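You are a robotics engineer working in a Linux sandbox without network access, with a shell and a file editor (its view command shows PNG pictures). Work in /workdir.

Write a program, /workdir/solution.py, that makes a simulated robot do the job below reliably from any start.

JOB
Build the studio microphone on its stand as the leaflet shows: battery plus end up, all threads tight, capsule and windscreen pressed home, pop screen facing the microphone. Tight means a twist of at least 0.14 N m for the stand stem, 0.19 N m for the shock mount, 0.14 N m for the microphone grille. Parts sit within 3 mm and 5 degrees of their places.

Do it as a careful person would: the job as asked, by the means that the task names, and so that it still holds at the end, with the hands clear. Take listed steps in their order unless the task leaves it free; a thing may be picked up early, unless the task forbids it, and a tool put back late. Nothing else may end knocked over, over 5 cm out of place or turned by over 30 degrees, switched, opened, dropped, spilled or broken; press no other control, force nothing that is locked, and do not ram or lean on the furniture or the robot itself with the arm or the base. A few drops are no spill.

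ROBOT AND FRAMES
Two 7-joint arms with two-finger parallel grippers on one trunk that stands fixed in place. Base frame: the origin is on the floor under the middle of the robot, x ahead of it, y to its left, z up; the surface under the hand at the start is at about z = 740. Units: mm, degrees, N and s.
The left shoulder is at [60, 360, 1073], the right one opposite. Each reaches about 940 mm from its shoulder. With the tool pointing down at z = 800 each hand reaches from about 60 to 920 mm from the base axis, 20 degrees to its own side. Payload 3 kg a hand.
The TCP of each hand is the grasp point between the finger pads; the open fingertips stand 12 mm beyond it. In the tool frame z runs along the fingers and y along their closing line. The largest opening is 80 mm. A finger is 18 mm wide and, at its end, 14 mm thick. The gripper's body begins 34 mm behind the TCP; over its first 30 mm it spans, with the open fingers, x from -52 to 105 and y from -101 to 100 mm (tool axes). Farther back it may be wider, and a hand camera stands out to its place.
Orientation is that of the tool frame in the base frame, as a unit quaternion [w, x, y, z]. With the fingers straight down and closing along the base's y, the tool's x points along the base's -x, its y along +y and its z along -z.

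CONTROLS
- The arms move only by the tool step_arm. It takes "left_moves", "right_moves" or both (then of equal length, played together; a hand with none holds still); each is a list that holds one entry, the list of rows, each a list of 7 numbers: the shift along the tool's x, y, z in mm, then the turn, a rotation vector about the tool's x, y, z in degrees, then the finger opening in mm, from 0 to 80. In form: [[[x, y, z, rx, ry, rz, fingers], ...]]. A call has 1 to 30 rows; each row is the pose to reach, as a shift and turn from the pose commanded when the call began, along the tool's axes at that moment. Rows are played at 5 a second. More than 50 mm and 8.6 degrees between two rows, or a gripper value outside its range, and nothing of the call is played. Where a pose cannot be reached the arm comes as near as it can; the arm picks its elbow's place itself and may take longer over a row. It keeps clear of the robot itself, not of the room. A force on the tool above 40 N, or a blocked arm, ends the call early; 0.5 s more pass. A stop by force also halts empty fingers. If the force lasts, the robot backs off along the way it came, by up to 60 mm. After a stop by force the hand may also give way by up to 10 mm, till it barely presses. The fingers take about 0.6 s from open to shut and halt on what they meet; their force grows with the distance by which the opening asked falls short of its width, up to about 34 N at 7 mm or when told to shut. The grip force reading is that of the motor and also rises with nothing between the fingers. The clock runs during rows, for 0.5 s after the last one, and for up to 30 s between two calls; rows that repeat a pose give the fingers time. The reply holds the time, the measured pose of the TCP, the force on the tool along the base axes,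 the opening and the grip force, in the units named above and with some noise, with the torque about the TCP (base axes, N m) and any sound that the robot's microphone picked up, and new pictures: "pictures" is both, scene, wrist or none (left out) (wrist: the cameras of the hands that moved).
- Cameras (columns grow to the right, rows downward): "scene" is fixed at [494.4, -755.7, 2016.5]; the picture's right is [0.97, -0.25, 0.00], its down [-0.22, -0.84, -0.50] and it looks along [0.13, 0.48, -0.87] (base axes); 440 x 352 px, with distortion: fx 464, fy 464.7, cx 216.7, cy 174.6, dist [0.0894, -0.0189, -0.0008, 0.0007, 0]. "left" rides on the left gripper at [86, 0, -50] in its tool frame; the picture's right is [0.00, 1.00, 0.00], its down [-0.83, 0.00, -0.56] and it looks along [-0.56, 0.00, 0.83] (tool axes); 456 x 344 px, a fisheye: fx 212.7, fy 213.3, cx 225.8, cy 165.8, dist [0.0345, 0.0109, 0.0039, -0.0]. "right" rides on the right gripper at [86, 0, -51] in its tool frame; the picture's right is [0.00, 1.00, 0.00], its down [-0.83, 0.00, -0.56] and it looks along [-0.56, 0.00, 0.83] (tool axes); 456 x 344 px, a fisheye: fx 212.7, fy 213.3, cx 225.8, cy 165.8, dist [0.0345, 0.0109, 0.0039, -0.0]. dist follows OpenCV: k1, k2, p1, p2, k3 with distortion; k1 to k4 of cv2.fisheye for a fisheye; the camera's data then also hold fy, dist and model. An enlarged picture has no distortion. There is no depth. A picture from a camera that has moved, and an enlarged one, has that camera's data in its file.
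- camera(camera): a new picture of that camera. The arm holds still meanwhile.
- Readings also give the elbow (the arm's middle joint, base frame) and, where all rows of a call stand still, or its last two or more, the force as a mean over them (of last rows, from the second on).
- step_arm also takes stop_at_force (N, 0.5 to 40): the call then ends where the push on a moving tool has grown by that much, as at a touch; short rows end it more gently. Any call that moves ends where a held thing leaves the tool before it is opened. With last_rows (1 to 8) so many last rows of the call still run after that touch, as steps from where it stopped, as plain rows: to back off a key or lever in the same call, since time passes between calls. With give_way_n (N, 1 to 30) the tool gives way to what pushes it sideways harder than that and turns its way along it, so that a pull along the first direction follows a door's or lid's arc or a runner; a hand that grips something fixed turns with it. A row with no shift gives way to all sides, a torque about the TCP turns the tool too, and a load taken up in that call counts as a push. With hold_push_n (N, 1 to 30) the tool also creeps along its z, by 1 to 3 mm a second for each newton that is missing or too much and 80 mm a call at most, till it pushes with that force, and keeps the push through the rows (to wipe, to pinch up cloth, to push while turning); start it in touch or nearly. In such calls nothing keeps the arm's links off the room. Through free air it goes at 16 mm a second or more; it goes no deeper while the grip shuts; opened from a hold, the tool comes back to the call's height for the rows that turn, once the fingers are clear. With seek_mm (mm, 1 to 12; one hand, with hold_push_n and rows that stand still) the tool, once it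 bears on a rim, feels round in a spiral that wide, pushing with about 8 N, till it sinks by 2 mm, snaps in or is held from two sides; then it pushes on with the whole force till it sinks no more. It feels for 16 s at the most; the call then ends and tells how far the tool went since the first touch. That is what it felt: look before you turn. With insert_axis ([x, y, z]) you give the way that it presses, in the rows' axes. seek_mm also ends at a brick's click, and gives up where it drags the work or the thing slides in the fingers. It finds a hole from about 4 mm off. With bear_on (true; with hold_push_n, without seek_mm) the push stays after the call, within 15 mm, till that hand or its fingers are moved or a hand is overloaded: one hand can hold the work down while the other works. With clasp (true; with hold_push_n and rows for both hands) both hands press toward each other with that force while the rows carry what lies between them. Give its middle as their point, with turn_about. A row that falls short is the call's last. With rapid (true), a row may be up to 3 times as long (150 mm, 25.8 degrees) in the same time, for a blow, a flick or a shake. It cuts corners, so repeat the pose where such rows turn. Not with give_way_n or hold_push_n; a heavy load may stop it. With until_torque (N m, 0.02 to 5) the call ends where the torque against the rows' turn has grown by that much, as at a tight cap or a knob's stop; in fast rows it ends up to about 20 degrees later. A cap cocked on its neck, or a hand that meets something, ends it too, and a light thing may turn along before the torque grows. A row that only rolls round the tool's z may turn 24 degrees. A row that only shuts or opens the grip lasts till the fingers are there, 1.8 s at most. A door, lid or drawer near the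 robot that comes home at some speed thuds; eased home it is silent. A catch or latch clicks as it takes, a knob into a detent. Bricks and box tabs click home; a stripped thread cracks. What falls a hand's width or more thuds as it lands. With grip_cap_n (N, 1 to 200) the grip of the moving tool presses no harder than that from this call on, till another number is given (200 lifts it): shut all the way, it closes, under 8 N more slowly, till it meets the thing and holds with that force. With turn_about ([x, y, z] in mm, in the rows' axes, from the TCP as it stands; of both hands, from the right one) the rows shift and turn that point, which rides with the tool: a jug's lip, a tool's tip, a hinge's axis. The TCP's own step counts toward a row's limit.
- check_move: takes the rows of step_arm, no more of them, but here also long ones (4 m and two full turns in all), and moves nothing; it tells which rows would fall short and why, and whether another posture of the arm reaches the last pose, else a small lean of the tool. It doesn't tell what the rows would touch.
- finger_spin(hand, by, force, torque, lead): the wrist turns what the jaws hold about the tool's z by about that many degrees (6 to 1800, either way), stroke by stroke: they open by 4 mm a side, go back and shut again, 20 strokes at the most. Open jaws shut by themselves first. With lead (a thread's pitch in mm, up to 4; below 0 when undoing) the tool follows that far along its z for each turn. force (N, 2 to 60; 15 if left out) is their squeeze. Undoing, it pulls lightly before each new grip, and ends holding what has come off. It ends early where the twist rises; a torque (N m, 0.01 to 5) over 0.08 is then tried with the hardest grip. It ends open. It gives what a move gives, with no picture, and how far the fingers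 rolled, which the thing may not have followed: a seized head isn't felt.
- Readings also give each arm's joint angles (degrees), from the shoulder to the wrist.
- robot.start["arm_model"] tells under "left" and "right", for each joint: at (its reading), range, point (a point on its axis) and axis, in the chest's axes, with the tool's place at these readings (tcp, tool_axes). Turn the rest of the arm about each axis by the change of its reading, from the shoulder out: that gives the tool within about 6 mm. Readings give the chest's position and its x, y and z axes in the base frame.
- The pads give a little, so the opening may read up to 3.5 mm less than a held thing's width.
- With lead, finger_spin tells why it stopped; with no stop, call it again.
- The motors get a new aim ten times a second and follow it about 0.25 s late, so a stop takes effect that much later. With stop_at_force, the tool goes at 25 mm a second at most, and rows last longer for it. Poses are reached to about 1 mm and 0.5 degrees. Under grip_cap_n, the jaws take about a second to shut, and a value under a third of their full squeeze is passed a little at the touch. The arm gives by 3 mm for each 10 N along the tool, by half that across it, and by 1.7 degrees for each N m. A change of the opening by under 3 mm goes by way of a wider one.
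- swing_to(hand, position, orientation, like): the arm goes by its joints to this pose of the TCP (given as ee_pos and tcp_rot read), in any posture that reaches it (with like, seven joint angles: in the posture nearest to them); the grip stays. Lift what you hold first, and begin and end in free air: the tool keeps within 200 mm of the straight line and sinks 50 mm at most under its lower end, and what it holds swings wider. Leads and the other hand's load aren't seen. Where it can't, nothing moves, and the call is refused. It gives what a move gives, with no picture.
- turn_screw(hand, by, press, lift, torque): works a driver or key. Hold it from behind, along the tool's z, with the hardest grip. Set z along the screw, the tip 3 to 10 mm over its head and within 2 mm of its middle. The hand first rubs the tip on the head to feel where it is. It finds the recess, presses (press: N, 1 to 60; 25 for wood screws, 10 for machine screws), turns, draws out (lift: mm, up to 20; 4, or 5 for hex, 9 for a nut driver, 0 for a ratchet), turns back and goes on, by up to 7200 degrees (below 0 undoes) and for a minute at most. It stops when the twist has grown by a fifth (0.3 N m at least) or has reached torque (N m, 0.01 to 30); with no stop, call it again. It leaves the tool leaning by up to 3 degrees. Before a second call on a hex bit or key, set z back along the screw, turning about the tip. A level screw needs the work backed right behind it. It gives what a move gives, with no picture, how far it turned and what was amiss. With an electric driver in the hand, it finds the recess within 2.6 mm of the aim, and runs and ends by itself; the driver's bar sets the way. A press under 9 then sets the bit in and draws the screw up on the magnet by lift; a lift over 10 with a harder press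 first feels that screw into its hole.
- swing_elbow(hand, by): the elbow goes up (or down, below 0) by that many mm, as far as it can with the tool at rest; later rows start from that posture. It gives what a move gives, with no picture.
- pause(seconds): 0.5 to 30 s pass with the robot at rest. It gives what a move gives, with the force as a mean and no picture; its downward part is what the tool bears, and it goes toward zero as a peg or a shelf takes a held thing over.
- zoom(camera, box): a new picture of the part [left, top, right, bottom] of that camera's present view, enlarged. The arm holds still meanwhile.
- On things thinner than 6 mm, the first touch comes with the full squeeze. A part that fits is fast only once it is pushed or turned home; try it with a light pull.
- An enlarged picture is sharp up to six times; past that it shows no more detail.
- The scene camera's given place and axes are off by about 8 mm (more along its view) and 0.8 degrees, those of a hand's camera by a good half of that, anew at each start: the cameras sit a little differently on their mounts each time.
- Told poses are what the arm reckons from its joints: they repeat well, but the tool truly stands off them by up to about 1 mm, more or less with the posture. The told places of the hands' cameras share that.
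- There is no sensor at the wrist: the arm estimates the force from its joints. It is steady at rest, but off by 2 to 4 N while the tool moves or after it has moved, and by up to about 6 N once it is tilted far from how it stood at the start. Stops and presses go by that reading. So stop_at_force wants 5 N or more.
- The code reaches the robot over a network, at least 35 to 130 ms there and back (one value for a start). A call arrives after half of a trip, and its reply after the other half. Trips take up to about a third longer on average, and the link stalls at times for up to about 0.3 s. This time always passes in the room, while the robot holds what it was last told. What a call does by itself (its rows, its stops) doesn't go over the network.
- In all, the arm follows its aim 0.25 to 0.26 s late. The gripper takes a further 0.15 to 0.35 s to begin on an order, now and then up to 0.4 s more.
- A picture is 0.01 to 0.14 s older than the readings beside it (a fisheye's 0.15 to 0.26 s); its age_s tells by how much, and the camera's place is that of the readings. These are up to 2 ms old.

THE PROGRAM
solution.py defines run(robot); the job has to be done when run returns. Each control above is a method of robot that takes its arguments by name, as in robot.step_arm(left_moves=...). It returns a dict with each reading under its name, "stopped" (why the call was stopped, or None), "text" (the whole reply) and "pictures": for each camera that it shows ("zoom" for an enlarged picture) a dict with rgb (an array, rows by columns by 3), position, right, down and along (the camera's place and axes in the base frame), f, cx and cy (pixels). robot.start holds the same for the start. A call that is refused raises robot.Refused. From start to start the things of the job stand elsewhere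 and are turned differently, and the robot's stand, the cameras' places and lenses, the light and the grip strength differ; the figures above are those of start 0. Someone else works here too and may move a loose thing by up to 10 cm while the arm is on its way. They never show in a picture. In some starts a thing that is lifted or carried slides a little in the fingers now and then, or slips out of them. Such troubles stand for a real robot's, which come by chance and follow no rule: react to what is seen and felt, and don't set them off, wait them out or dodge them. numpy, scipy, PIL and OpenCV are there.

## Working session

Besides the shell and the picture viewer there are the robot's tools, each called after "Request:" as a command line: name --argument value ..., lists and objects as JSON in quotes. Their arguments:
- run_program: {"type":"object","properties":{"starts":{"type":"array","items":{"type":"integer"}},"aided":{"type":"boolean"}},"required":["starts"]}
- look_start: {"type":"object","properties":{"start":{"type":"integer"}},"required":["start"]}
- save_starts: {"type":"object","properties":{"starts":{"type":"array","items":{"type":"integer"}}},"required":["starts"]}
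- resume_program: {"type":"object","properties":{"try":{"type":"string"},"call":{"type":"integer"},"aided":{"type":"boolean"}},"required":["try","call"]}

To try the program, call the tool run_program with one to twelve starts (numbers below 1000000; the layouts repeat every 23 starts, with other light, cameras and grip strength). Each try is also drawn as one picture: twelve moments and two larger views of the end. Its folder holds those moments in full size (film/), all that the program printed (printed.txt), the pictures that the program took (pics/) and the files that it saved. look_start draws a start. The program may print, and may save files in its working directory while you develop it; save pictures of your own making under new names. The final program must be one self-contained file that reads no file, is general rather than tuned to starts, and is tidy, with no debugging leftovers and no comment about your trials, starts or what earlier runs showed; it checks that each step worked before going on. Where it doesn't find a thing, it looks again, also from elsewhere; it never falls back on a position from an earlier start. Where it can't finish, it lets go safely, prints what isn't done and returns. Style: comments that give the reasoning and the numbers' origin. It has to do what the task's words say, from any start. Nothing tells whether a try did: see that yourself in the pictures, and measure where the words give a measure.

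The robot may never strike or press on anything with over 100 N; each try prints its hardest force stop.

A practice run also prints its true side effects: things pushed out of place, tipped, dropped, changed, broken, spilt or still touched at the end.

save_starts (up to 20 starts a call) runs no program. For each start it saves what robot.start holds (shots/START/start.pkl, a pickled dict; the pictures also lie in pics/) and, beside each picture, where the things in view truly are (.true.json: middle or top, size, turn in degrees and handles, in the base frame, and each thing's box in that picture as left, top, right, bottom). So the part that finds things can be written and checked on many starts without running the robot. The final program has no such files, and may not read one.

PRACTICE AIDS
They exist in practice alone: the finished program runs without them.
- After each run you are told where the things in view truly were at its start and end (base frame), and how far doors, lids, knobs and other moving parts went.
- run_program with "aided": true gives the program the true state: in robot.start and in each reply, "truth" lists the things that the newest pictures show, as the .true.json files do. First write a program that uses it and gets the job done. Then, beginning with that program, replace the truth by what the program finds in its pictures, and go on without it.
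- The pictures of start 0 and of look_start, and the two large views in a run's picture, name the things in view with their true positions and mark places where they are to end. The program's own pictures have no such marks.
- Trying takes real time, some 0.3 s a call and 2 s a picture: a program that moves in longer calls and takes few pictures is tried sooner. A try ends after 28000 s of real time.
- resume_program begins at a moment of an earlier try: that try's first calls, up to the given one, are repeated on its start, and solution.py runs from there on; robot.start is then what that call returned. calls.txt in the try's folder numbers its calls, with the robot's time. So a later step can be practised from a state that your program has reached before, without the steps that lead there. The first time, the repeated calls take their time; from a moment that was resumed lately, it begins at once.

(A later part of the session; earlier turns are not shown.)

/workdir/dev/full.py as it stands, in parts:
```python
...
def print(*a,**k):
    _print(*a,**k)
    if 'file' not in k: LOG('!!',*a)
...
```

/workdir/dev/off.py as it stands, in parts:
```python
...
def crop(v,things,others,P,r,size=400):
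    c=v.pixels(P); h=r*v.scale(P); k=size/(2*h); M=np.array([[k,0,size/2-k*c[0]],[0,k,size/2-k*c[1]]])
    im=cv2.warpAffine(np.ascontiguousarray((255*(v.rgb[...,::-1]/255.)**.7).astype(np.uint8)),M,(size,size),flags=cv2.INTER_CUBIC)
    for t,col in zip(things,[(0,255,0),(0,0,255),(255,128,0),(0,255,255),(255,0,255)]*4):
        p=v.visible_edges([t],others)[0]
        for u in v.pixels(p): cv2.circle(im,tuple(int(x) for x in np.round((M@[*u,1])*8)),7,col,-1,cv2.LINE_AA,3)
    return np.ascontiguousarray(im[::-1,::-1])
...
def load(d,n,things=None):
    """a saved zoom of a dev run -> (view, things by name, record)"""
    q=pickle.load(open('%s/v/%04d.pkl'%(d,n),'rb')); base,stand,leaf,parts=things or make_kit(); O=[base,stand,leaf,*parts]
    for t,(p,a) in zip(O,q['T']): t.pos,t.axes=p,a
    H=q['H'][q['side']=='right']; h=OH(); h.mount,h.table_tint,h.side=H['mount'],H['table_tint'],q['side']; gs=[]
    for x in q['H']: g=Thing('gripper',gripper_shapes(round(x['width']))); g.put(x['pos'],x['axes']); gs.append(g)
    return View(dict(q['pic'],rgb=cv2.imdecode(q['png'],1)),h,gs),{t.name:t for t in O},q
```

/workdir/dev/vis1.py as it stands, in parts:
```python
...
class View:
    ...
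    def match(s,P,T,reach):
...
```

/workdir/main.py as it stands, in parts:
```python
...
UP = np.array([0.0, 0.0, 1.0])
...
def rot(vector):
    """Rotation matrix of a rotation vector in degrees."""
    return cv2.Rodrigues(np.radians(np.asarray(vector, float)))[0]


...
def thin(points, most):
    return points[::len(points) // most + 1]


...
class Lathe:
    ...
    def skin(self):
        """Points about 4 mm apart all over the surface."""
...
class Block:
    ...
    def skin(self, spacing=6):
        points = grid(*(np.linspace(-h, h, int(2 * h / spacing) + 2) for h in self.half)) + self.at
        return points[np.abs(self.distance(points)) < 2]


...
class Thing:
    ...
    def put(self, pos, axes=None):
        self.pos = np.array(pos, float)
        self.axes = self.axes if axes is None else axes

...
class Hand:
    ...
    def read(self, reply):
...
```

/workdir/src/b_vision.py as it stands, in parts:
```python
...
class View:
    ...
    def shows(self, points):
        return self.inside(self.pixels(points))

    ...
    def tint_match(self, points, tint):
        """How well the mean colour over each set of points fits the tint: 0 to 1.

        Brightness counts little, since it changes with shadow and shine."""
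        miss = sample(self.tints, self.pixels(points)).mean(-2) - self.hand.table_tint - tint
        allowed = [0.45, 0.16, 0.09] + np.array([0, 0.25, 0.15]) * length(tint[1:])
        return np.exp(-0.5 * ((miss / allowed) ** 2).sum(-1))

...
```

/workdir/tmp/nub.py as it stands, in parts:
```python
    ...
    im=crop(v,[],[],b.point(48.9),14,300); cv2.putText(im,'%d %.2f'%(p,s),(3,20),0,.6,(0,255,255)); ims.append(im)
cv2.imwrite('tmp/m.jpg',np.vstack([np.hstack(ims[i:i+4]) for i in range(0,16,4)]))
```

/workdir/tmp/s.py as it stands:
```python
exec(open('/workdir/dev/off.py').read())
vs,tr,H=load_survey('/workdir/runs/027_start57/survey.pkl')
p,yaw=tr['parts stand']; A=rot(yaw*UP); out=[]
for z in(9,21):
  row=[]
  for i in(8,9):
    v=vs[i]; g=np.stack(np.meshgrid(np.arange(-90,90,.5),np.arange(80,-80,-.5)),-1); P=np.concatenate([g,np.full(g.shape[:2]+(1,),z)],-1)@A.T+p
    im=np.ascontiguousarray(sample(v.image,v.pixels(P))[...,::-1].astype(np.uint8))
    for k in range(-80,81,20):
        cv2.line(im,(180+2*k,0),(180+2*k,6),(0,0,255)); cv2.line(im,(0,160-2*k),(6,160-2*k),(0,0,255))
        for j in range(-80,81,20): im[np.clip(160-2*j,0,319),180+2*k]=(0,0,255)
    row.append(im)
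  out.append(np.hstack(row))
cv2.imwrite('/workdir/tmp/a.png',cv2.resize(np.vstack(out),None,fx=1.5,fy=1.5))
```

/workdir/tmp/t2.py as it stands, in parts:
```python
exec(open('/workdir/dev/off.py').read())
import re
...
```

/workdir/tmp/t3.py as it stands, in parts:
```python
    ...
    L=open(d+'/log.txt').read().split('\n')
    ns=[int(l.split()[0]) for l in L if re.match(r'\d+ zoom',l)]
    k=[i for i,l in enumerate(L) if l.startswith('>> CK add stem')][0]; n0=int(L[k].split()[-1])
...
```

```bash
cd /workdir && awk '/>> CK add post/{f=1} f' runs/038_start10/log.txt | tail -n +60 | grep -E "search|inspect|!!|# post|>> pick|>> fit|stopped|heard" | cut -c1-230; for s in 5 13 15 16 20 22; do python3 dev/s.py runs/038_start$s | cut -c1-230; done
```

```text
   # post [ 983.25 -424.27  740.01] yaw 21.9 lean 0 true [636.0, 12.0, 755.0] z740.0 yaw -89.0 tilt 82
!! setback: no hand can take the post where it is
   # search post 8 0 0.77 [ 923.14 -423.91  740.06] 4s [460]
   # post [ 923.14 -423.91  740.06] yaw 30.2 lean 0 true [636.0, 12.0, 755.0] z740.0 yaw -89.0 tilt 82
>> fit post right cost 101 pick [ 923.14 -423.91  860.06  -59.77   42.  ] place [742.12  24.42 876.    90.06  42.  ] lift 0 tcp [  0.   0. 120.] op 24 cpu 224 03:31:39
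>> pick post right cost 101 pick [ 923.14 -423.91  860.06  -59.77   42.  ] place [742.12  24.42 876.    90.06  42.  ] lift 0 tcp [  0.   0. 120.] op 24 cpu 224 03:31:39
!! setback: the post is not where it was
   # search post 8 0 0.58 [ 947.99 -426.04  740.03] 5s [492]
   # search post 8 90 0.57 [951.94 222.57 745.07] 13s [492]
>> inspect post  cpu 245 03:33:14
   # search post 3 0 0.21 [ 947.67 -414.55  740.01] 2s [512]
   # search post 3 90 0.31 [ 920.39 -536.13  744.85] 2s [512]
   # search post 3 75 0.32 [ 917.16 -427.87  748.78] 2s [512]
   # search post 3 105 0.33 [ 884.47 -532.8   779.68] 3s [512]
   # search post 3 60 0.41 [ 919.2  -426.5   746.08] 2s [512]
   # search post 3 120 0.41 [1041.26 -430.33  813.38] 2s [512]
   # search post 3 15 0.25 [ 962.26 -428.56  739.22] 2s [512]
   # search post 3 30 0.60 [ 943.8  -427.9   742.44] 3s [512]
   # search post 3 45 0.42 [ 917.71 -426.42  745.59] 3s [512]
   # search post 3 135 0.42 [1019.02 -428.9   841.57] 3s [512]
   # search post 3 150 0.60 [1013.43 -428.18  863.31] 3s [512]
   # search post 3 165 0.24 [ 970.76 -421.13  876.49] 2s [512]
   # inspect post True spot [ 947.99 -426.04  809.78] middle [ 978.61 -428.04  802.88] lean 150 yaw -180 fit_050 true [636.0, 12.0, 755.0] z740.0 yaw -89.0 tilt 82
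   # post [1013.43 -428.18  863.31] yaw -180.2 lean 150 true [636.0, 12.0, 755.0] z740.0 yaw -89.0 tilt 82
!! setback: no hand can take the post where it is
   # search post 8 0 0.46 [ 993.82 -424.15  739.99] 4s [529]
   # search post 8 90 0.43 [942.38 253.8  745.09] 11s [529]
>> inspect post  cpu 294 03:36:26
   # search post 3 0 0.00 None 0s [549]
   # search post 3 90 0.38 [1029.73 -426.98  745.15] 3s [549]
   # search post 3 75 0.36 [ 886.94 -427.28  743.93] 3s [549]
   # search post 3 105 0.43 [1019.55 -405.58  783.42] 3s [549]
   # search post 3 60 0.33 [ 894.3  -431.23  744.51] 3s [549]
   # search post 3 120 0.33 [1014.28 -429.    813.71] 3s [549]
   # search post 3 15 0.15 [1019.23 -448.03  740.56] 3s [549]
   # search post 3 30 0.22 [1055.69 -421.52  740.77] 3s [549]
   # search post 3 45 0.28 [ 905.82 -426.77  741.56] 3s [549]
   # search post 3 135 0.30 [1001.75 -427.91  844.45] 3s [549]
   # search post 3 150 0.18 [1013.69 -416.68  866.5 ] 2s [549]
   # search post 3 165 0.14 [1029.64 -427.84  876.17] 2s [549]
   # inspect post False spot [ 993.82 -424.15  809.74] true [636.0, 12.0, 755.0] z740.0 yaw -89.0 tilt 82
>> inspect post  cpu 325 03:37:29
   # search post 3 0 0.33 [998.56 152.44 740.05] 2s [558]
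   # search post 3 90 0.34 [972.84 136.27 744.98] 3s [558]
   # search post 3 75 0.38 [956.45 214.59 747.83] 3s [558]
   # search post 3 105 0.35 [914.91 279.9  786.13] 3s [558]
   # search post 3 60 0.32 [983.2  127.49 740.58] 3s [558]
   # search post 3 120 0.37 [890.24 266.45 819.49] 3s [558]
   # search post 3 15 0.36 [963.28 209.74 744.08] 4s [558]
   # search post 3 30 0.38 [978.97 153.56 747.24] 3s [558]
   # search post 3 45 0.39 [977.85 140.45 739.85] 4s [558]
   # search post 3 135 0.38 [900.27 190.   843.88] 4s [558]
   # search post 3 150 0.50 [890.94 156.59 858.31] 3s [558]
   # search post 3 165 0.29 [956.24 170.4  874.31] 3s [558]
   # inspect post True spot [959.46 186.18 744.94] middle [931.95 166.63 802.79] lean 143 yaw 14 fit_052 true [636.0, 12.0, 755.0] z740.0 yaw -89.0 tilt 82
   # post [890.94 156.59 858.31] yaw 13.6 lean 143 true [636.0, 12.0, 755.0] z740.0 yaw -89.0 tilt 82
!! setback: no hand can take the post where it is
   # search post 8 0 0.66 [ 931.29 -427.01  739.98] 5s [575]
   # search post 8 90 0.00 None 16s [575]
>> inspect post  cpu 393 03:41:12
   # search post 3 0 0.22 [ 954.7  -415.95  739.99] 2s [595]
   # search post 3 90 0.14 [ 932.49 -400.61  744.99] 3s [595]
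   # search post 3 75 0.22 [ 915.74 -406.07  737.91] 3s [595]
   # search post 3 105 0.22 [ 871.87 -525.81  793.75] 3s [595]
   # search post 3 60 0.31 [ 929.92 -424.52  737.51] 3s [595]
   # search post 3 120 0.35 [ 855.28 -507.31  821.46] 3s [595]
   # search post 3 15 0.26 [ 936.26 -417.28  741.45] 3s [595]
   # search post 3 30 0.37 [ 930.86 -416.78  742.42] 3s [595]
   # search post 3 45 0.31 [ 930.6  -440.98  737.7 ] 3s [595]
   # search post 3 135 0.15 [ 987.49 -395.43  850.1 ] 3s [595]
   # search post 3 150 0.44 [ 999.09 -427.68  862.81] 3s [595]
   # search post 3 165 0.26 [ 982.97 -414.28  873.  ] 3s [595]
   # inspect post False spot [ 931.29 -427.01  809.73] true [636.0, 12.0, 755.0] z740.0 yaw -89.0 tilt 82
   # post None yaw 0.0 lean 0 true [636.0, 12.0, 755.0] z740.0 yaw -89.0 tilt 82
!! setback: the post is not to be seen
!! not done: post, pop screen
===== runs/038_start5 568 calls
            
 stem        @48 l10 t0 p0.81 a0.85/0.85 a0.75/0.83 L+5.3 L+5.1 T(0.21 0.21 0.42 0.36) L+0.9
 shock mount @114 l9 t0 p0.78 <124 stopped in row 5 (left hand): the held thing left the tool; the comman> 
      !! setback: the shock mount slipped out of the fingers
      l9 t0 p0.81 a0.82/0.76 a0.81/0.68 L+4.9 L+4.8 <192 stopped in row 1 (left hand): the held thing left the tool; the comman> f10 T(0.30 0.35 0.28 0.47) L+0.5
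 body        @235 r24 t0 p0.96 a0.89/0.82 a0.93/0.79 L-0.7
 name cube   @261 l47 t0 p0.99 a0.99/0.91 a0.99/0.94 L+0.5
 battery     @285 r20 t0 p0.87 a0.87/0.91 a0.86/0.91 shines True true [743.0, 2.0, 898.0] z873.0 yaw 67.0 tilt 0 L+0.0
 ring        @313 l36 t0 p0.87 a0.81/0.93 a0.87/0.93 L+0.4
 capsule     @338 r22 t0 p0.13 
      !! setback: the capsule is not where it was
      r83 t-47 p0.74 a0.61/0.97 a0.64/0.9 L-0.2
 grille      @396 l23 t0 p0.97 a0.89/0.93 a0.84/0.99 L+2.6 L+2.4 f10 T(0.22 0.36 0.35) L-0.4
 windscreen  @486 l20 t10 p0.83 a0.71/0.9 a0.83/0.86 L+0.5
 post        @512 r62 t18 p0.91 a0.61/0.87 a0.64/0.86 <532 stopped in row 8 (right hand): the force on the tool changed by as muc> a0.76/0.87 L-0.1
 pop screen  @542 r45 t0 p0.87 a0.82/0.92 a0.86/0.94 L-0.6
===== runs/038_start13 495 calls
            
 stem        @48 l17 t0 p0.82 a0.89/0.87 a0.76/0.85 <64 stopped in row 8 (left hand): the force on the tool changed by as much> L+5.3 L+4.8 T(0.48 0.51) L+0.6
 shock mount @108 l10 t0 p0.8 a0.83/0.78 a0.82/0.76 <124 stopped in row 6 (left hand): the force on the tool changed by as much> L+4.8 L+4.5 T(0.22 0.19 0.78) L+0.7
 body        @169 r25 t18 p0.95 a0.92/0.85 a0.93/0.85 L-1.0
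 name cube   @194 l59 t10 p0.12 
      !! setback: the name cube is not where it was
      l51 t0 p1. a0.97/0.94 a0.99/0.95 L+0.6
 battery     @253 l31 t10 p0.92 a0.85/0.92 a0.86/0.93 shines True true [791.0, 51.0, 898.0] z873.0 yaw 173.0 tilt 0 L+0.0
 ring        @281 l44 t0 p0.81 a0.85/0.93 a0.86/0.92 L+0.1
 capsule     @305 l22 t0 p0.88 a0.75/0.96 a0.78/0.94 L-0.1
 grille      @331 l31 t10 p0.97 a0.81/0.93 a0.85/0.95 L+2.9 L+1.3 f10 T(0.47 0.54) L-1.1
 windscreen  @418 l21 t10 p0.92 a0.74/0.89 a0.83/0.85 L+0.9
 post        @444 r65 t18 p0.9 a0.86/0.91 a0.86/0.89 L-0.7
 pop screen  @469 r50 t10 p0.64 a0.76/0.89 a0.73/0.94 L-0.2
===== runs/038_start15 453 calls
            
 stem        @48 l40 t10 p0.9 a0.85/0.84 a0.81/0.82 L+5.1 L+5.0 T(0.24 0.21 0.33 0.35) L+0.5
 shock mount @111 l30 t10 p0.81 a0.83/0.68 a0.84/0.67 L+4.5 L+4.2 T(0.14 0.38 0.36 0.36) L+0.9
 body        @176 l8 t0 p0.94 a0.97/0.84 a0.96/0.83 L-0.8
 name cube   @198 l65 t10 p1. a0.99/0.91 a0.99/0.92 L+0.1
 battery     @224 l21 t0 p0.91 a0.87/0.91 a0.83/0.91 shines True true [740.0, 202.0, 898.0] z873.0 yaw 73.0 tilt 0 L+0.0
 ring        @252 l26 t0 p0.83 a0.83/0.91 a0.84/0.9 L+0.0
 capsule     @274 l39 t18 p0.86 a0.74/0.91 a0.77/0.91 L+0.1
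 grille      @300 l15 t0 p0.94 a0.87/0.95 a0.88/0.98 L+1.5 L+2.1 T(0.39 0.42 0.44) L-1.0
 windscreen  @374 l11 t0 p0.82 a0.82/0.91 a0.83/0.78 L+0.1
 post        @401 r68 t26 p0.84 a0.91/0.88 a0.91/0.87 L-0.8
 pop screen  @427 r51 t18 p0.57 a0.73/0.93 a0.71/0.93 L+0.9
===== runs/038_start16 517 calls
            
 stem        @49 l17 t10 p0.91 a0.86/0.84 a0.82/0.8 L+5.2 L+4.9 T(0.14 0.30 0.29 0.35) L+1.4
 shock mount @120 r9 t0 p0.79 a0.82/0.75 a0.79/0.7 L+5.0 L+5.3 T(0.12 0.23 0.39 0.43) L+0.7
 body        @185 r17 t0 p0.85 a0.97/0.82 a0.99/0.8 L-1.1
 name cube   @210 l45 t0 p0.09 
      !! setback: the name cube is not where it was
      l51 t10 p0.99 a0.95/0.89 a0.96/0.89 L+0.2
 battery     @271 r38 t10 p0.88 a0.81/0.88 a0.9/0.89 shines True true [741.0, 50.0, 898.0] z873.0 yaw -128.0 tilt 0 L+0.0
 ring        @299 l25 t0 p0.82 a0.83/0.86 a0.83/0.83 L+0.1
 capsule     @324 l19 t0 p0.89 a0.79/0.91 a0.85/0.89 L-0.5
 grille      @350 l23 t0 p0.96 a0.84/0.84 a0.83/0.85 L+2.2 L+2.4 f10 T(0.17 0.26 0.35 0.34) L-0.5
 windscreen  @441 l10 t0 p0.83 a0.79/0.88 a0.79/0.83 L+0.4
 post        @466 r64 t18 p0.91 a0.83/0.87 a0.82/0.88 L-0.6
 pop screen  @491 r43 t0 p0.73 a0.68/0.86 a0.78/0.89 L-0.0
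===== runs/038_start20 547 calls
            
 stem        @49 l9 t0 p0.78 a0.75/0.82 a0.73/0.77 <67 stopped in row 8 (left hand): the force on the tool changed by as much> L+5.2 L+5.1 f10 T(0.45 0.46) L+0.9
 shock mount @180 l10 t0 p0.82 a0.8/0.7 a0.8/0.68 L+4.8 L+4.6 T(0.61 0.53) L+0.8
 body        @241 l7 t0 p0.91 a0.91/0.8 a0.96/0.8 L-0.0
 name cube   @263 l43 t0 p0.95 a0.94/0.86 a0.95/0.89 L+0.1
 battery     @288 l21 t0 p0.92 a0.87/0.89 a0.82/0.88 shines True true [741.0, 99.0, 898.0] z873.0 yaw -121.0 tilt 0 L+0.0
 ring        @315 l26 t0 p0.88 a0.82/0.88 a0.81/0.89 L+0.2
 capsule     @340 l19 t0 p0.88 a0.74/0.93 a0.74/0.89 L-0.3
 grille      @366 l14 t0 
      !! setback: the grille is not where it was
      l23 t0 p0.95 a0.77/0.92 a0.82/0.89 L+1.9 L+2.8 T(0.14 0.25 0.31 0.42) L-0.4
 windscreen  @474 l10 t0 p0.76 a0.77/0.84 a0.81/0.86 L+0.6
 post        @499 r64 t18 p0.84 a0.8/0.78 a0.78/0.76 L-0.0
 pop screen  @523 r46 t0 p0.73 a0.71/0.87 a0.7/0.87 L+0.4
===== runs/038_start22 515 calls
            
 stem        @48 r6 t0 p0.95 
      !! setback: the stem slipped out of the fingers
      r6 t0 p0.9 a0.87/0.89 a0.94/0.89 L+5.3 L+4.7 f10 T(0.16 0.33 0.27 0.36) L+0.3
 shock mount @174 l9 t0 p0.79 a0.83/0.75 a0.83/0.73 L+4.8 L+4.3 T(0.38 0.38 0.29) L+0.9
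 body        @237 r34 t26 p0.88 a0.94/0.83 a0.98/0.82 L-0.7
 name cube   @261 l39 t0 p0.94 a0.98/0.93 a0.98/0.95 L+0.5
 battery     @284 l85 t34 p0.92 a0.84/0.9 a0.88/0.91 shines True true [741.0, -1.0, 898.0] z873.0 yaw -42.0 tilt 0 L+0.0
 ring        @312 l27 t0 p0.87 a0.86/0.93 a0.85/0.92 L+0.1
 capsule     @338 r18 t0 p0.91 a0.74/0.94 a0.79/0.93 L-0.1
 grille      @365 r12 t0 p0.98 a0.88/0.85 a0.84/0.97 L+2.8 L+1.7 T(0.12 0.37 0.31 0.45) L-1.3
 windscreen  @442 l13 t0 p0.82 a0.77/0.91 a0.81/0.9 L+1.5
 post        @465 r65 t10 p0.92 a0.91/0.9 a0.9/0.88 L-0.6
 pop screen  @490 r43 t0 p0.73 a0.76/0.96 a0.77/0.94 L+0.1
```

```bash
cd /workdir && python3 - <<'E'
import pickle,glob,re
for d in sorted(glob.glob('runs/03[68]_*')):
    out=[]; last=None
    L=open(d+'/log.txt').read().split('\n'); ck={int(l.split()[-1]):l.split()[-2] for l in L if l.startswith('>> CK')}
    for f in sorted(glob.glob(d+'/v/0*.pkl')):
        q=pickle.load(open(f,'rb')); t=q['truth']; 
        if 'name cube' not in q['stack']: continue
        cur=(t['name cube']['yaw'],t['base']['yaw'],t['body']['yaw'])
        if cur!=last: out.append('%s%d:%d/%d/%d'%([v for k,v in ck.items() if k<=q['n']][-1][:3],q['n'],*cur)); last=cur
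    print(d[5:],*out)
E
```

```text
036_start11 bat244:0/-90/84 rin291:0/-90/85
036_start14 bat313:179/-90/-31 gri408:-179/-90/-31 gri461:-179/-90/-45
036_start17 bat264:89/-90/-27 gri363:88/-90/-28 gri415:88/-90/-36 win422:88/-90/-37 win431:88/-90/-36
036_start20 bat332:89/-90/-140 rin377:89/-90/-139
036_start3 bat246:-180/-90/-49 gri404:-180/-90/-51
036_start4 bat230:87/-90/-40 gri376:87/-90/-41
036_start5
036_start9 bat227:-179/-89/-35 gri341:-179/-89/-36 gri416:-179/-89/-55 win427:-179/-89/-44
038_start10 bat230:1/-90/-56 gri375:1/-90/-88 win404:2/-90/-88
038_start11
038_start13 bat257:0/-90/142 gri412:0/-90/143 win442:0/-90/142
038_start14
038_start15 bat228:90/-90/-101 gri323:89/-90/-100 gri335:89/-90/-101 gri370:89/-90/-107
038_start16 bat275:179/-90/2 gri437:179/-90/-3 win464:179/-90/-4
038_start18
038_start19
038_start20 bat292:89/-90/-140 rin338:89/-90/-141 gri431:89/-90/-140 gri470:89/-90/-139 win480:86/-90/-142
038_start21
038_start22 bat288:0/-90/-174 gri438:0/-90/172 win446:-1/-90/173
038_start5 bat290:-92/-92/50 gri431:-91/-92/50 gri482:-91/-92/49 win491:-88/-92/49
```

```bash
cd /workdir && python3 - <<'E'
import pickle,glob,re
for d,a,b in (('runs/038_start20',420,500),('runs/038_start5',420,515)):
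    for f in sorted(glob.glob(d+'/v/0*.pkl')):
        if a<int(f[-8:-4])<b:
            q=pickle.load(open(f,'rb')); t=q['truth']
            print(d[-7:],q['n'],q['side'][0],*['%s %d %s'%(k[-4:],t[k]['yaw'],t[k]['centre'][:2]) for k in('base','stem','shock mount','body','name cube','grille')])
E
grep -E "^(46[5-9]|47[0-9]|480) |>>" runs/038_start20/log.txt | awk '/^465/{f=1} f{print} /^480/{exit}' | cut -c1-200;  grep -E "^(47[7-9]|48[0-9]|49[01]) |>>" runs/038_start5/log.txt | awk '/^477/{f=1} f{print} /^491/{exit}' | cut -c1-200
```

```text
start20 421 r base -90 [741.0, 75.0] stem -174 [741.0, 100.0] ount 83 [741.0, 100.0] body -141 [741.0, 100.0] cube 89 [741.0, 100.0] ille -1 [741.0, 100.0]
start20 425 r base -90 [741.0, 75.0] stem -174 [741.0, 100.0] ount 83 [741.0, 100.0] body -141 [741.0, 100.0] cube 89 [741.0, 100.0] ille -1 [741.0, 100.0]
start20 431 l base -90 [741.0, 75.0] stem -174 [741.0, 100.0] ount 83 [741.0, 100.0] body -140 [740.0, 100.0] cube 89 [739.0, 100.0] ille 0 [739.0, 100.0]
start20 470 l base -90 [741.0, 75.0] stem -174 [741.0, 100.0] ount 83 [741.0, 100.0] body -139 [740.0, 100.0] cube 89 [739.0, 100.0] ille 1 [739.0, 100.0]
start20 480 l base -90 [741.0, 75.0] stem -174 [741.0, 100.0] ount 83 [741.0, 100.0] body -142 [741.0, 100.0] cube 86 [741.0, 100.0] ille -1 [741.0, 100.0]
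start20 487 l base -90 [741.0, 75.0] stem -174 [741.0, 100.0] ount 83 [741.0, 100.0] body -142 [741.0, 100.0] cube 86 [741.0, 100.0] ille -1 [741.0, 100.0]
start20 488 r base -90 [741.0, 75.0] stem -174 [741.0, 100.0] ount 83 [741.0, 100.0] body -142 [741.0, 100.0] cube 86 [741.0, 100.0] ille -1 [741.0, 100.0]
start20 490 l base -90 [741.0, 75.0] stem -174 [741.0, 100.0] ount 83 [741.0, 100.0] body -142 [741.0, 100.0] cube 86 [741.0, 100.0] ille -1 [741.0, 100.0]
start20 491 r base -90 [741.0, 75.0] stem -174 [741.0, 100.0] ount 83 [741.0, 100.0] body -142 [741.0, 100.0] cube 86 [741.0, 100.0] ille -1 [741.0, 100.0]
start20 497 l base -90 [741.0, 75.0] stem -174 [741.0, 100.0] ount 83 [741.0, 100.0] body -142 [741.0, 100.0] cube 86 [741.0, 100.0] ille -1 [741.0, 100.0]
start20 498 r base -90 [741.0, 75.0] stem -174 [741.0, 100.0] ount 83 [741.0, 100.0] body -142 [741.0, 100.0] cube 86 [741.0, 100.0] ille -1 [741.0, 100.0]
_start5 424 r base -92 [742.0, -23.0] stem 105 [742.0, 2.0] ount 162 [742.0, 2.0] body 50 [743.0, 1.0] cube -92 [743.0, 1.0] ille -98 [743.0, 1.0]
_start5 431 l base -92 [742.0, -23.0] stem 105 [742.0, 2.0] ount 162 [743.0, 2.0] body 50 [743.0, 1.0] cube -91 [743.0, 1.0] ille -98 [744.0, 2.0]
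_start5 482 l base -92 [742.0, -23.0] stem 105 [743.0, 2.0] ount 162 [743.0, 2.0] body 49 [743.0, 2.0] cube -91 [743.0, 1.0] ille -98 [743.0, 2.0]
_start5 491 l base -92 [742.0, -23.0] stem 105 [742.0, 2.0] ount 162 [742.0, 2.0] body 49 [742.0, 2.0] cube -88 [742.0, 2.0] ille -99 [742.0, 1.0]
_start5 493 l base -92 [742.0, -23.0] stem 105 [742.0, 2.0] ount 162 [742.0, 2.0] body 49 [742.0, 2.0] cube -88 [742.0, 2.0] ille -99 [742.0, 1.0]
_start5 500 l base -92 [742.0, -23.0] stem 105 [742.0, 2.0] ount 162 [742.0, 2.0] body 49 [742.0, 2.0] cube -88 [742.0, 2.0] ille -99 [742.0, 1.0]
_start5 501 r base -92 [742.0, -23.0] stem 105 [742.0, 2.0] ount 162 [742.0, 2.0] body 49 [742.0, 2.0] cube -88 [742.0, 2.0] ille -99 [742.0, 1.0]
_start5 503 l base -92 [742.0, -23.0] stem 105 [742.0, 2.0] ount 162 [742.0, 2.0] body 49 [742.0, 2.0] cube -88 [742.0, 2.0] ille -99 [742.0, 1.0]
_start5 504 r base -92 [742.0, -23.0] stem 105 [742.0, 2.0] ount 162 [742.0, 2.0] body 49 [742.0, 2.0] cube -88 [742.0, 2.0] ille -99 [742.0, 1.0]
_start5 510 l base -92 [742.0, -23.0] stem 105 [742.0, 2.0] ount 162 [742.0, 2.0] body 49 [742.0, 1.0] cube -88 [742.0, 2.0] ille -99 [742.0, 1.0]
_start5 511 r base -92 [742.0, -23.0] stem 105 [742.0, 2.0] ount 162 [742.0, 2.0] body 49 [742.0, 1.0] cube -88 [742.0, 2.0] ille -99 [742.0, 1.0]
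465 step_ l 987.6 [738.3, 99.3, 967.2] F [-2.1, -0.4, 2.6] T 0.19 w 40.9 [10, 39, 15, 79, -10, 64, -5]
466 step_ l 988.6 [738.2, 99.3, 967.2] F [-1.8, 0.0, 3.4] T 0.25 w 40.9 [10, 39, 15, 79, -10, 64, -6]
467 step_ l 989.5 [738.2, 99.3, 967.2] F [-1.8, 0.3, 2.7] T 0.36 w 40.9 [10, 39, 15, 79, -10, 64, -7]
468 step_ l 990.9 [738.3, 99.4, 967.2] F [-2.0, 0.3, 2.1] T 0.12 w 54.7 [10, 39, 16, 79, -10, 64, -8]
469 step_ l 992.7 [737.9, 99.3, 1017.3] F [-1.2, 1.8, 1.5] T -0.08 w 54.7 [10, 36, 16, 75, -10, 70, -8]
>> find_on_mate  grille cpu 209 03:28:10
>> look_at_stack    cpu 209 03:28:10
470 zoom l
471 step_ l 999.3 [398.0, 539.3, 1078.8] F [-0.9, 1.1, 1.2] T 0.02 w 54.7 [-21, -30, -7, 147, -4, 62, -25]
472 step_ r 1000.5 [738.7, 95.2, 898.7] F [-5.1, -0.9, -2.3] T -0.29 w 50.0 [29, 57, -7, 78, 121, 70, -139]
473 step_ r 1002.7 [723.8, 16.2, 897.7] F [-4.3, -1.2, -2.1] T 0.01 w 50.0 [24, 50, -8, 91, 117, 77, -143]
474 pause l 1004.0 [398.2, 539.2, 1078.9] F [-1.1, -0.2, 0.7] T -0.02 w 54.7 [-21, -30, -7, 147, -4, 62, -25]
>> CK add windscreen 474
>> fit windscreen left cost 10 pick [572.74 269.59 778.08 -10.    -0.  ] place [737.93  99.04 976.3  -40.    -0.  ] lift 0 tcp [ 0.  0. 38.] op 71 cpu 210 03:28:40
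>> pick windscreen left cost 10 pick [572.74 269.59 778.08 -10.    -0.  ] place [737.93  99.04 976.3  -40.    -0.  ] lift 0 tcp [ 0.  0. 38.] op 71 cpu 210 03:28:40
475 step_ r 1011.3 [401.8, -541.3, 1082.1] F [-1.1, 0.0, 1.2] T 0.05 w 50.0 [-26, -29, -2, 146, -1, 64, -27]
476 step_ r 1013.0 [401.2, -539.5, 1079.8] F [-1.7, -0.4, 1.0] T 0.0 w 50.0 [-26, -29, -2, 146, -1, 63, -27]
477 swing r 1014.5 [401.0, -539.6, 1079.7] F [-3.5, -2.0, 0.7] T -0.05 w 50.0 [-10, -30, -16, 146, -9, 63, -20]
478 step_ l 1015.9 [398.1, 539.1, 1078.9] F [-0.3, 0.6, 1.3] T -0.07 w 70.7 [-21, -30, -7, 147, -4, 62, -25]
479 step_ l 1021.5 [573.2, 269.2, 828.6] F [-2.1, -1.2, 2.2] T -0.03 w 70.7 [-1, 21, 10, 133, -7, 27, 5]
480 zoom l
477 step_ l 1034.8 [743.5, 1.2, 967.8] F [-0.2, -0.7, -1.3] T 0.46 w 41.0 [24, 49, 7, 59, -6, 72, 1]
478 step_ l 1035.7 [743.5, 1.2, 967.8] F [0.0, 0.2, -0.8] T 0.6 w 41.0 [24, 49, 7, 59, -6, 72, 0]
479 step_ l 1036.7 [743.5, 1.2, 967.8] F [0.3, -2.3, -0.3] T 0.59 w 41.0 [23, 49, 7, 59, -6, 72, -1]
480 step_ l 1038.0 [743.5, 1.3, 967.8] F [0.4, -0.4, -1.2] T 0.24 w 54.0 [23, 49, 7, 59, -6, 72, -2]
481 step_ l 1039.8 [743.4, 1.4, 1017.3] F [-0.1, -1.1, -1.9] T 0.36 w 54.0 [24, 48, 8, 54, -6, 78, -2]
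>> find_on_mate  grille cpu 274 03:33:35
>> look_at_stack    cpu 274 03:33:35
482 zoom l
483 step_ l 1047.0 [400.1, 540.2, 1079.2] F [0.9, -0.5, -0.3] T 0.17 w 54.0 [-10, -31, -17, 146, -10, 63, -20]
484 step_ r 1048.4 [742.7, -1.6, 897.5] F [0.0, 1.1, -0.8] T 0.02 w 50.2 [23, 55, -11, 84, 112, 82, -138]
485 step_ r 1050.6 [734.7, -80.7, 897.2] F [-0.4, 0.2, -1.3] T -0.16 w 50.2 [18, 51, -13, 90, 108, 88, -140]
486 pause l 1051.9 [400.0, 540.3, 1079.2] F [-0.8, -0.7, -0.3] T 0.18 w 54.0 [-10, -31, -17, 146, -10, 63, -20]
>> CK add windscreen 486
>> fit windscreen left cost 20 pick [844.62 162.85 777.67 -15.    10.  ] place [743.08   0.8  976.3  -41.6   10.  ] lift 0 tcp [ 0.  0. 38.] op 71 cpu 275 03:34:16
>> pick windscreen left cost 20 pick [844.62 162.85 777.67 -15.    10.  ] place [743.08   0.8  976.3  -41.6   10.  ] lift 0 tcp [ 0.  0. 38.] op 71 cpu 275 03:34:16
487 step_ r 1059.5 [400.6, -540.4, 1080.9] F [-0.3, 1.4, 0.7] T 0.0 w 50.2 [-26, -29, -2, 146, -1, 63, -27]
488 swing r 1060.9 [400.5, -540.5, 1081.2] F [-1.5, -0.7, 0.3] T -0.01 w 50.2 [-12, -30, -15, 146, -8, 63, -21]
489 step_ l 1062.2 [400.0, 540.2, 1079.3] F [-0.1, 0.9, -1.5] T 0.2 w 71.1 [-10, -31, -17, 146, -10, 63, -20]
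490 step_ l 1067.6 [836.8, 165.1, 1009.1] F [0.4, 0.8, -0.5] T 0.08 w 71.1 [13, 47, 1, 60, -1, 63, -1]
491 zoom l
```

```bash
cd /workdir && cat > tmp/t4.py <<'E'
exec(open('/workdir/dev/off.py').read())
d='runs/038_start10'; ims=[]
import re
L=open(d+'/log.txt').read().split('\n'); ns=[int(l.split()[0]) for l in L if re.match(r'\d+ zoom',l)]
v,N,q=load(d,419); ims.append(cv2.resize(v.rgb[::-1,::-1,::-1],(400,400)))
v,N,q=load(d,420); ims.append(cv2.resize(v.rgb[::-1,::-1,::-1],(400,400)))
for n in [n for n in ns if 459<n<478]:
    v,N,q=load(d,n); p=N['post']; p.put([923.14,-423.91,740],rot(30.2*UP))
    if v.shows(p.middle): ims.append(crop(v,[p],[],p.middle,110)); print(n,v.tint_match(thin(p.skin(),60),p.tint))
    if v.shows(np.array([636,12,755.])) and len(ims)<6: ims.append(crop(v,[],[],np.array([636,12,755.]),110))
while len(ims)%4: ims.append(ims[0]*0)
cv2.imwrite('tmp/m.jpg',np.vstack([np.hstack(ims[i:i+4]) for i in range(0,len(ims),4)]))
E
python3 tmp/t4.py
```

```text
469 0.9291392132356585
471 0.9273602663989081
473 0.32809800759536173
```

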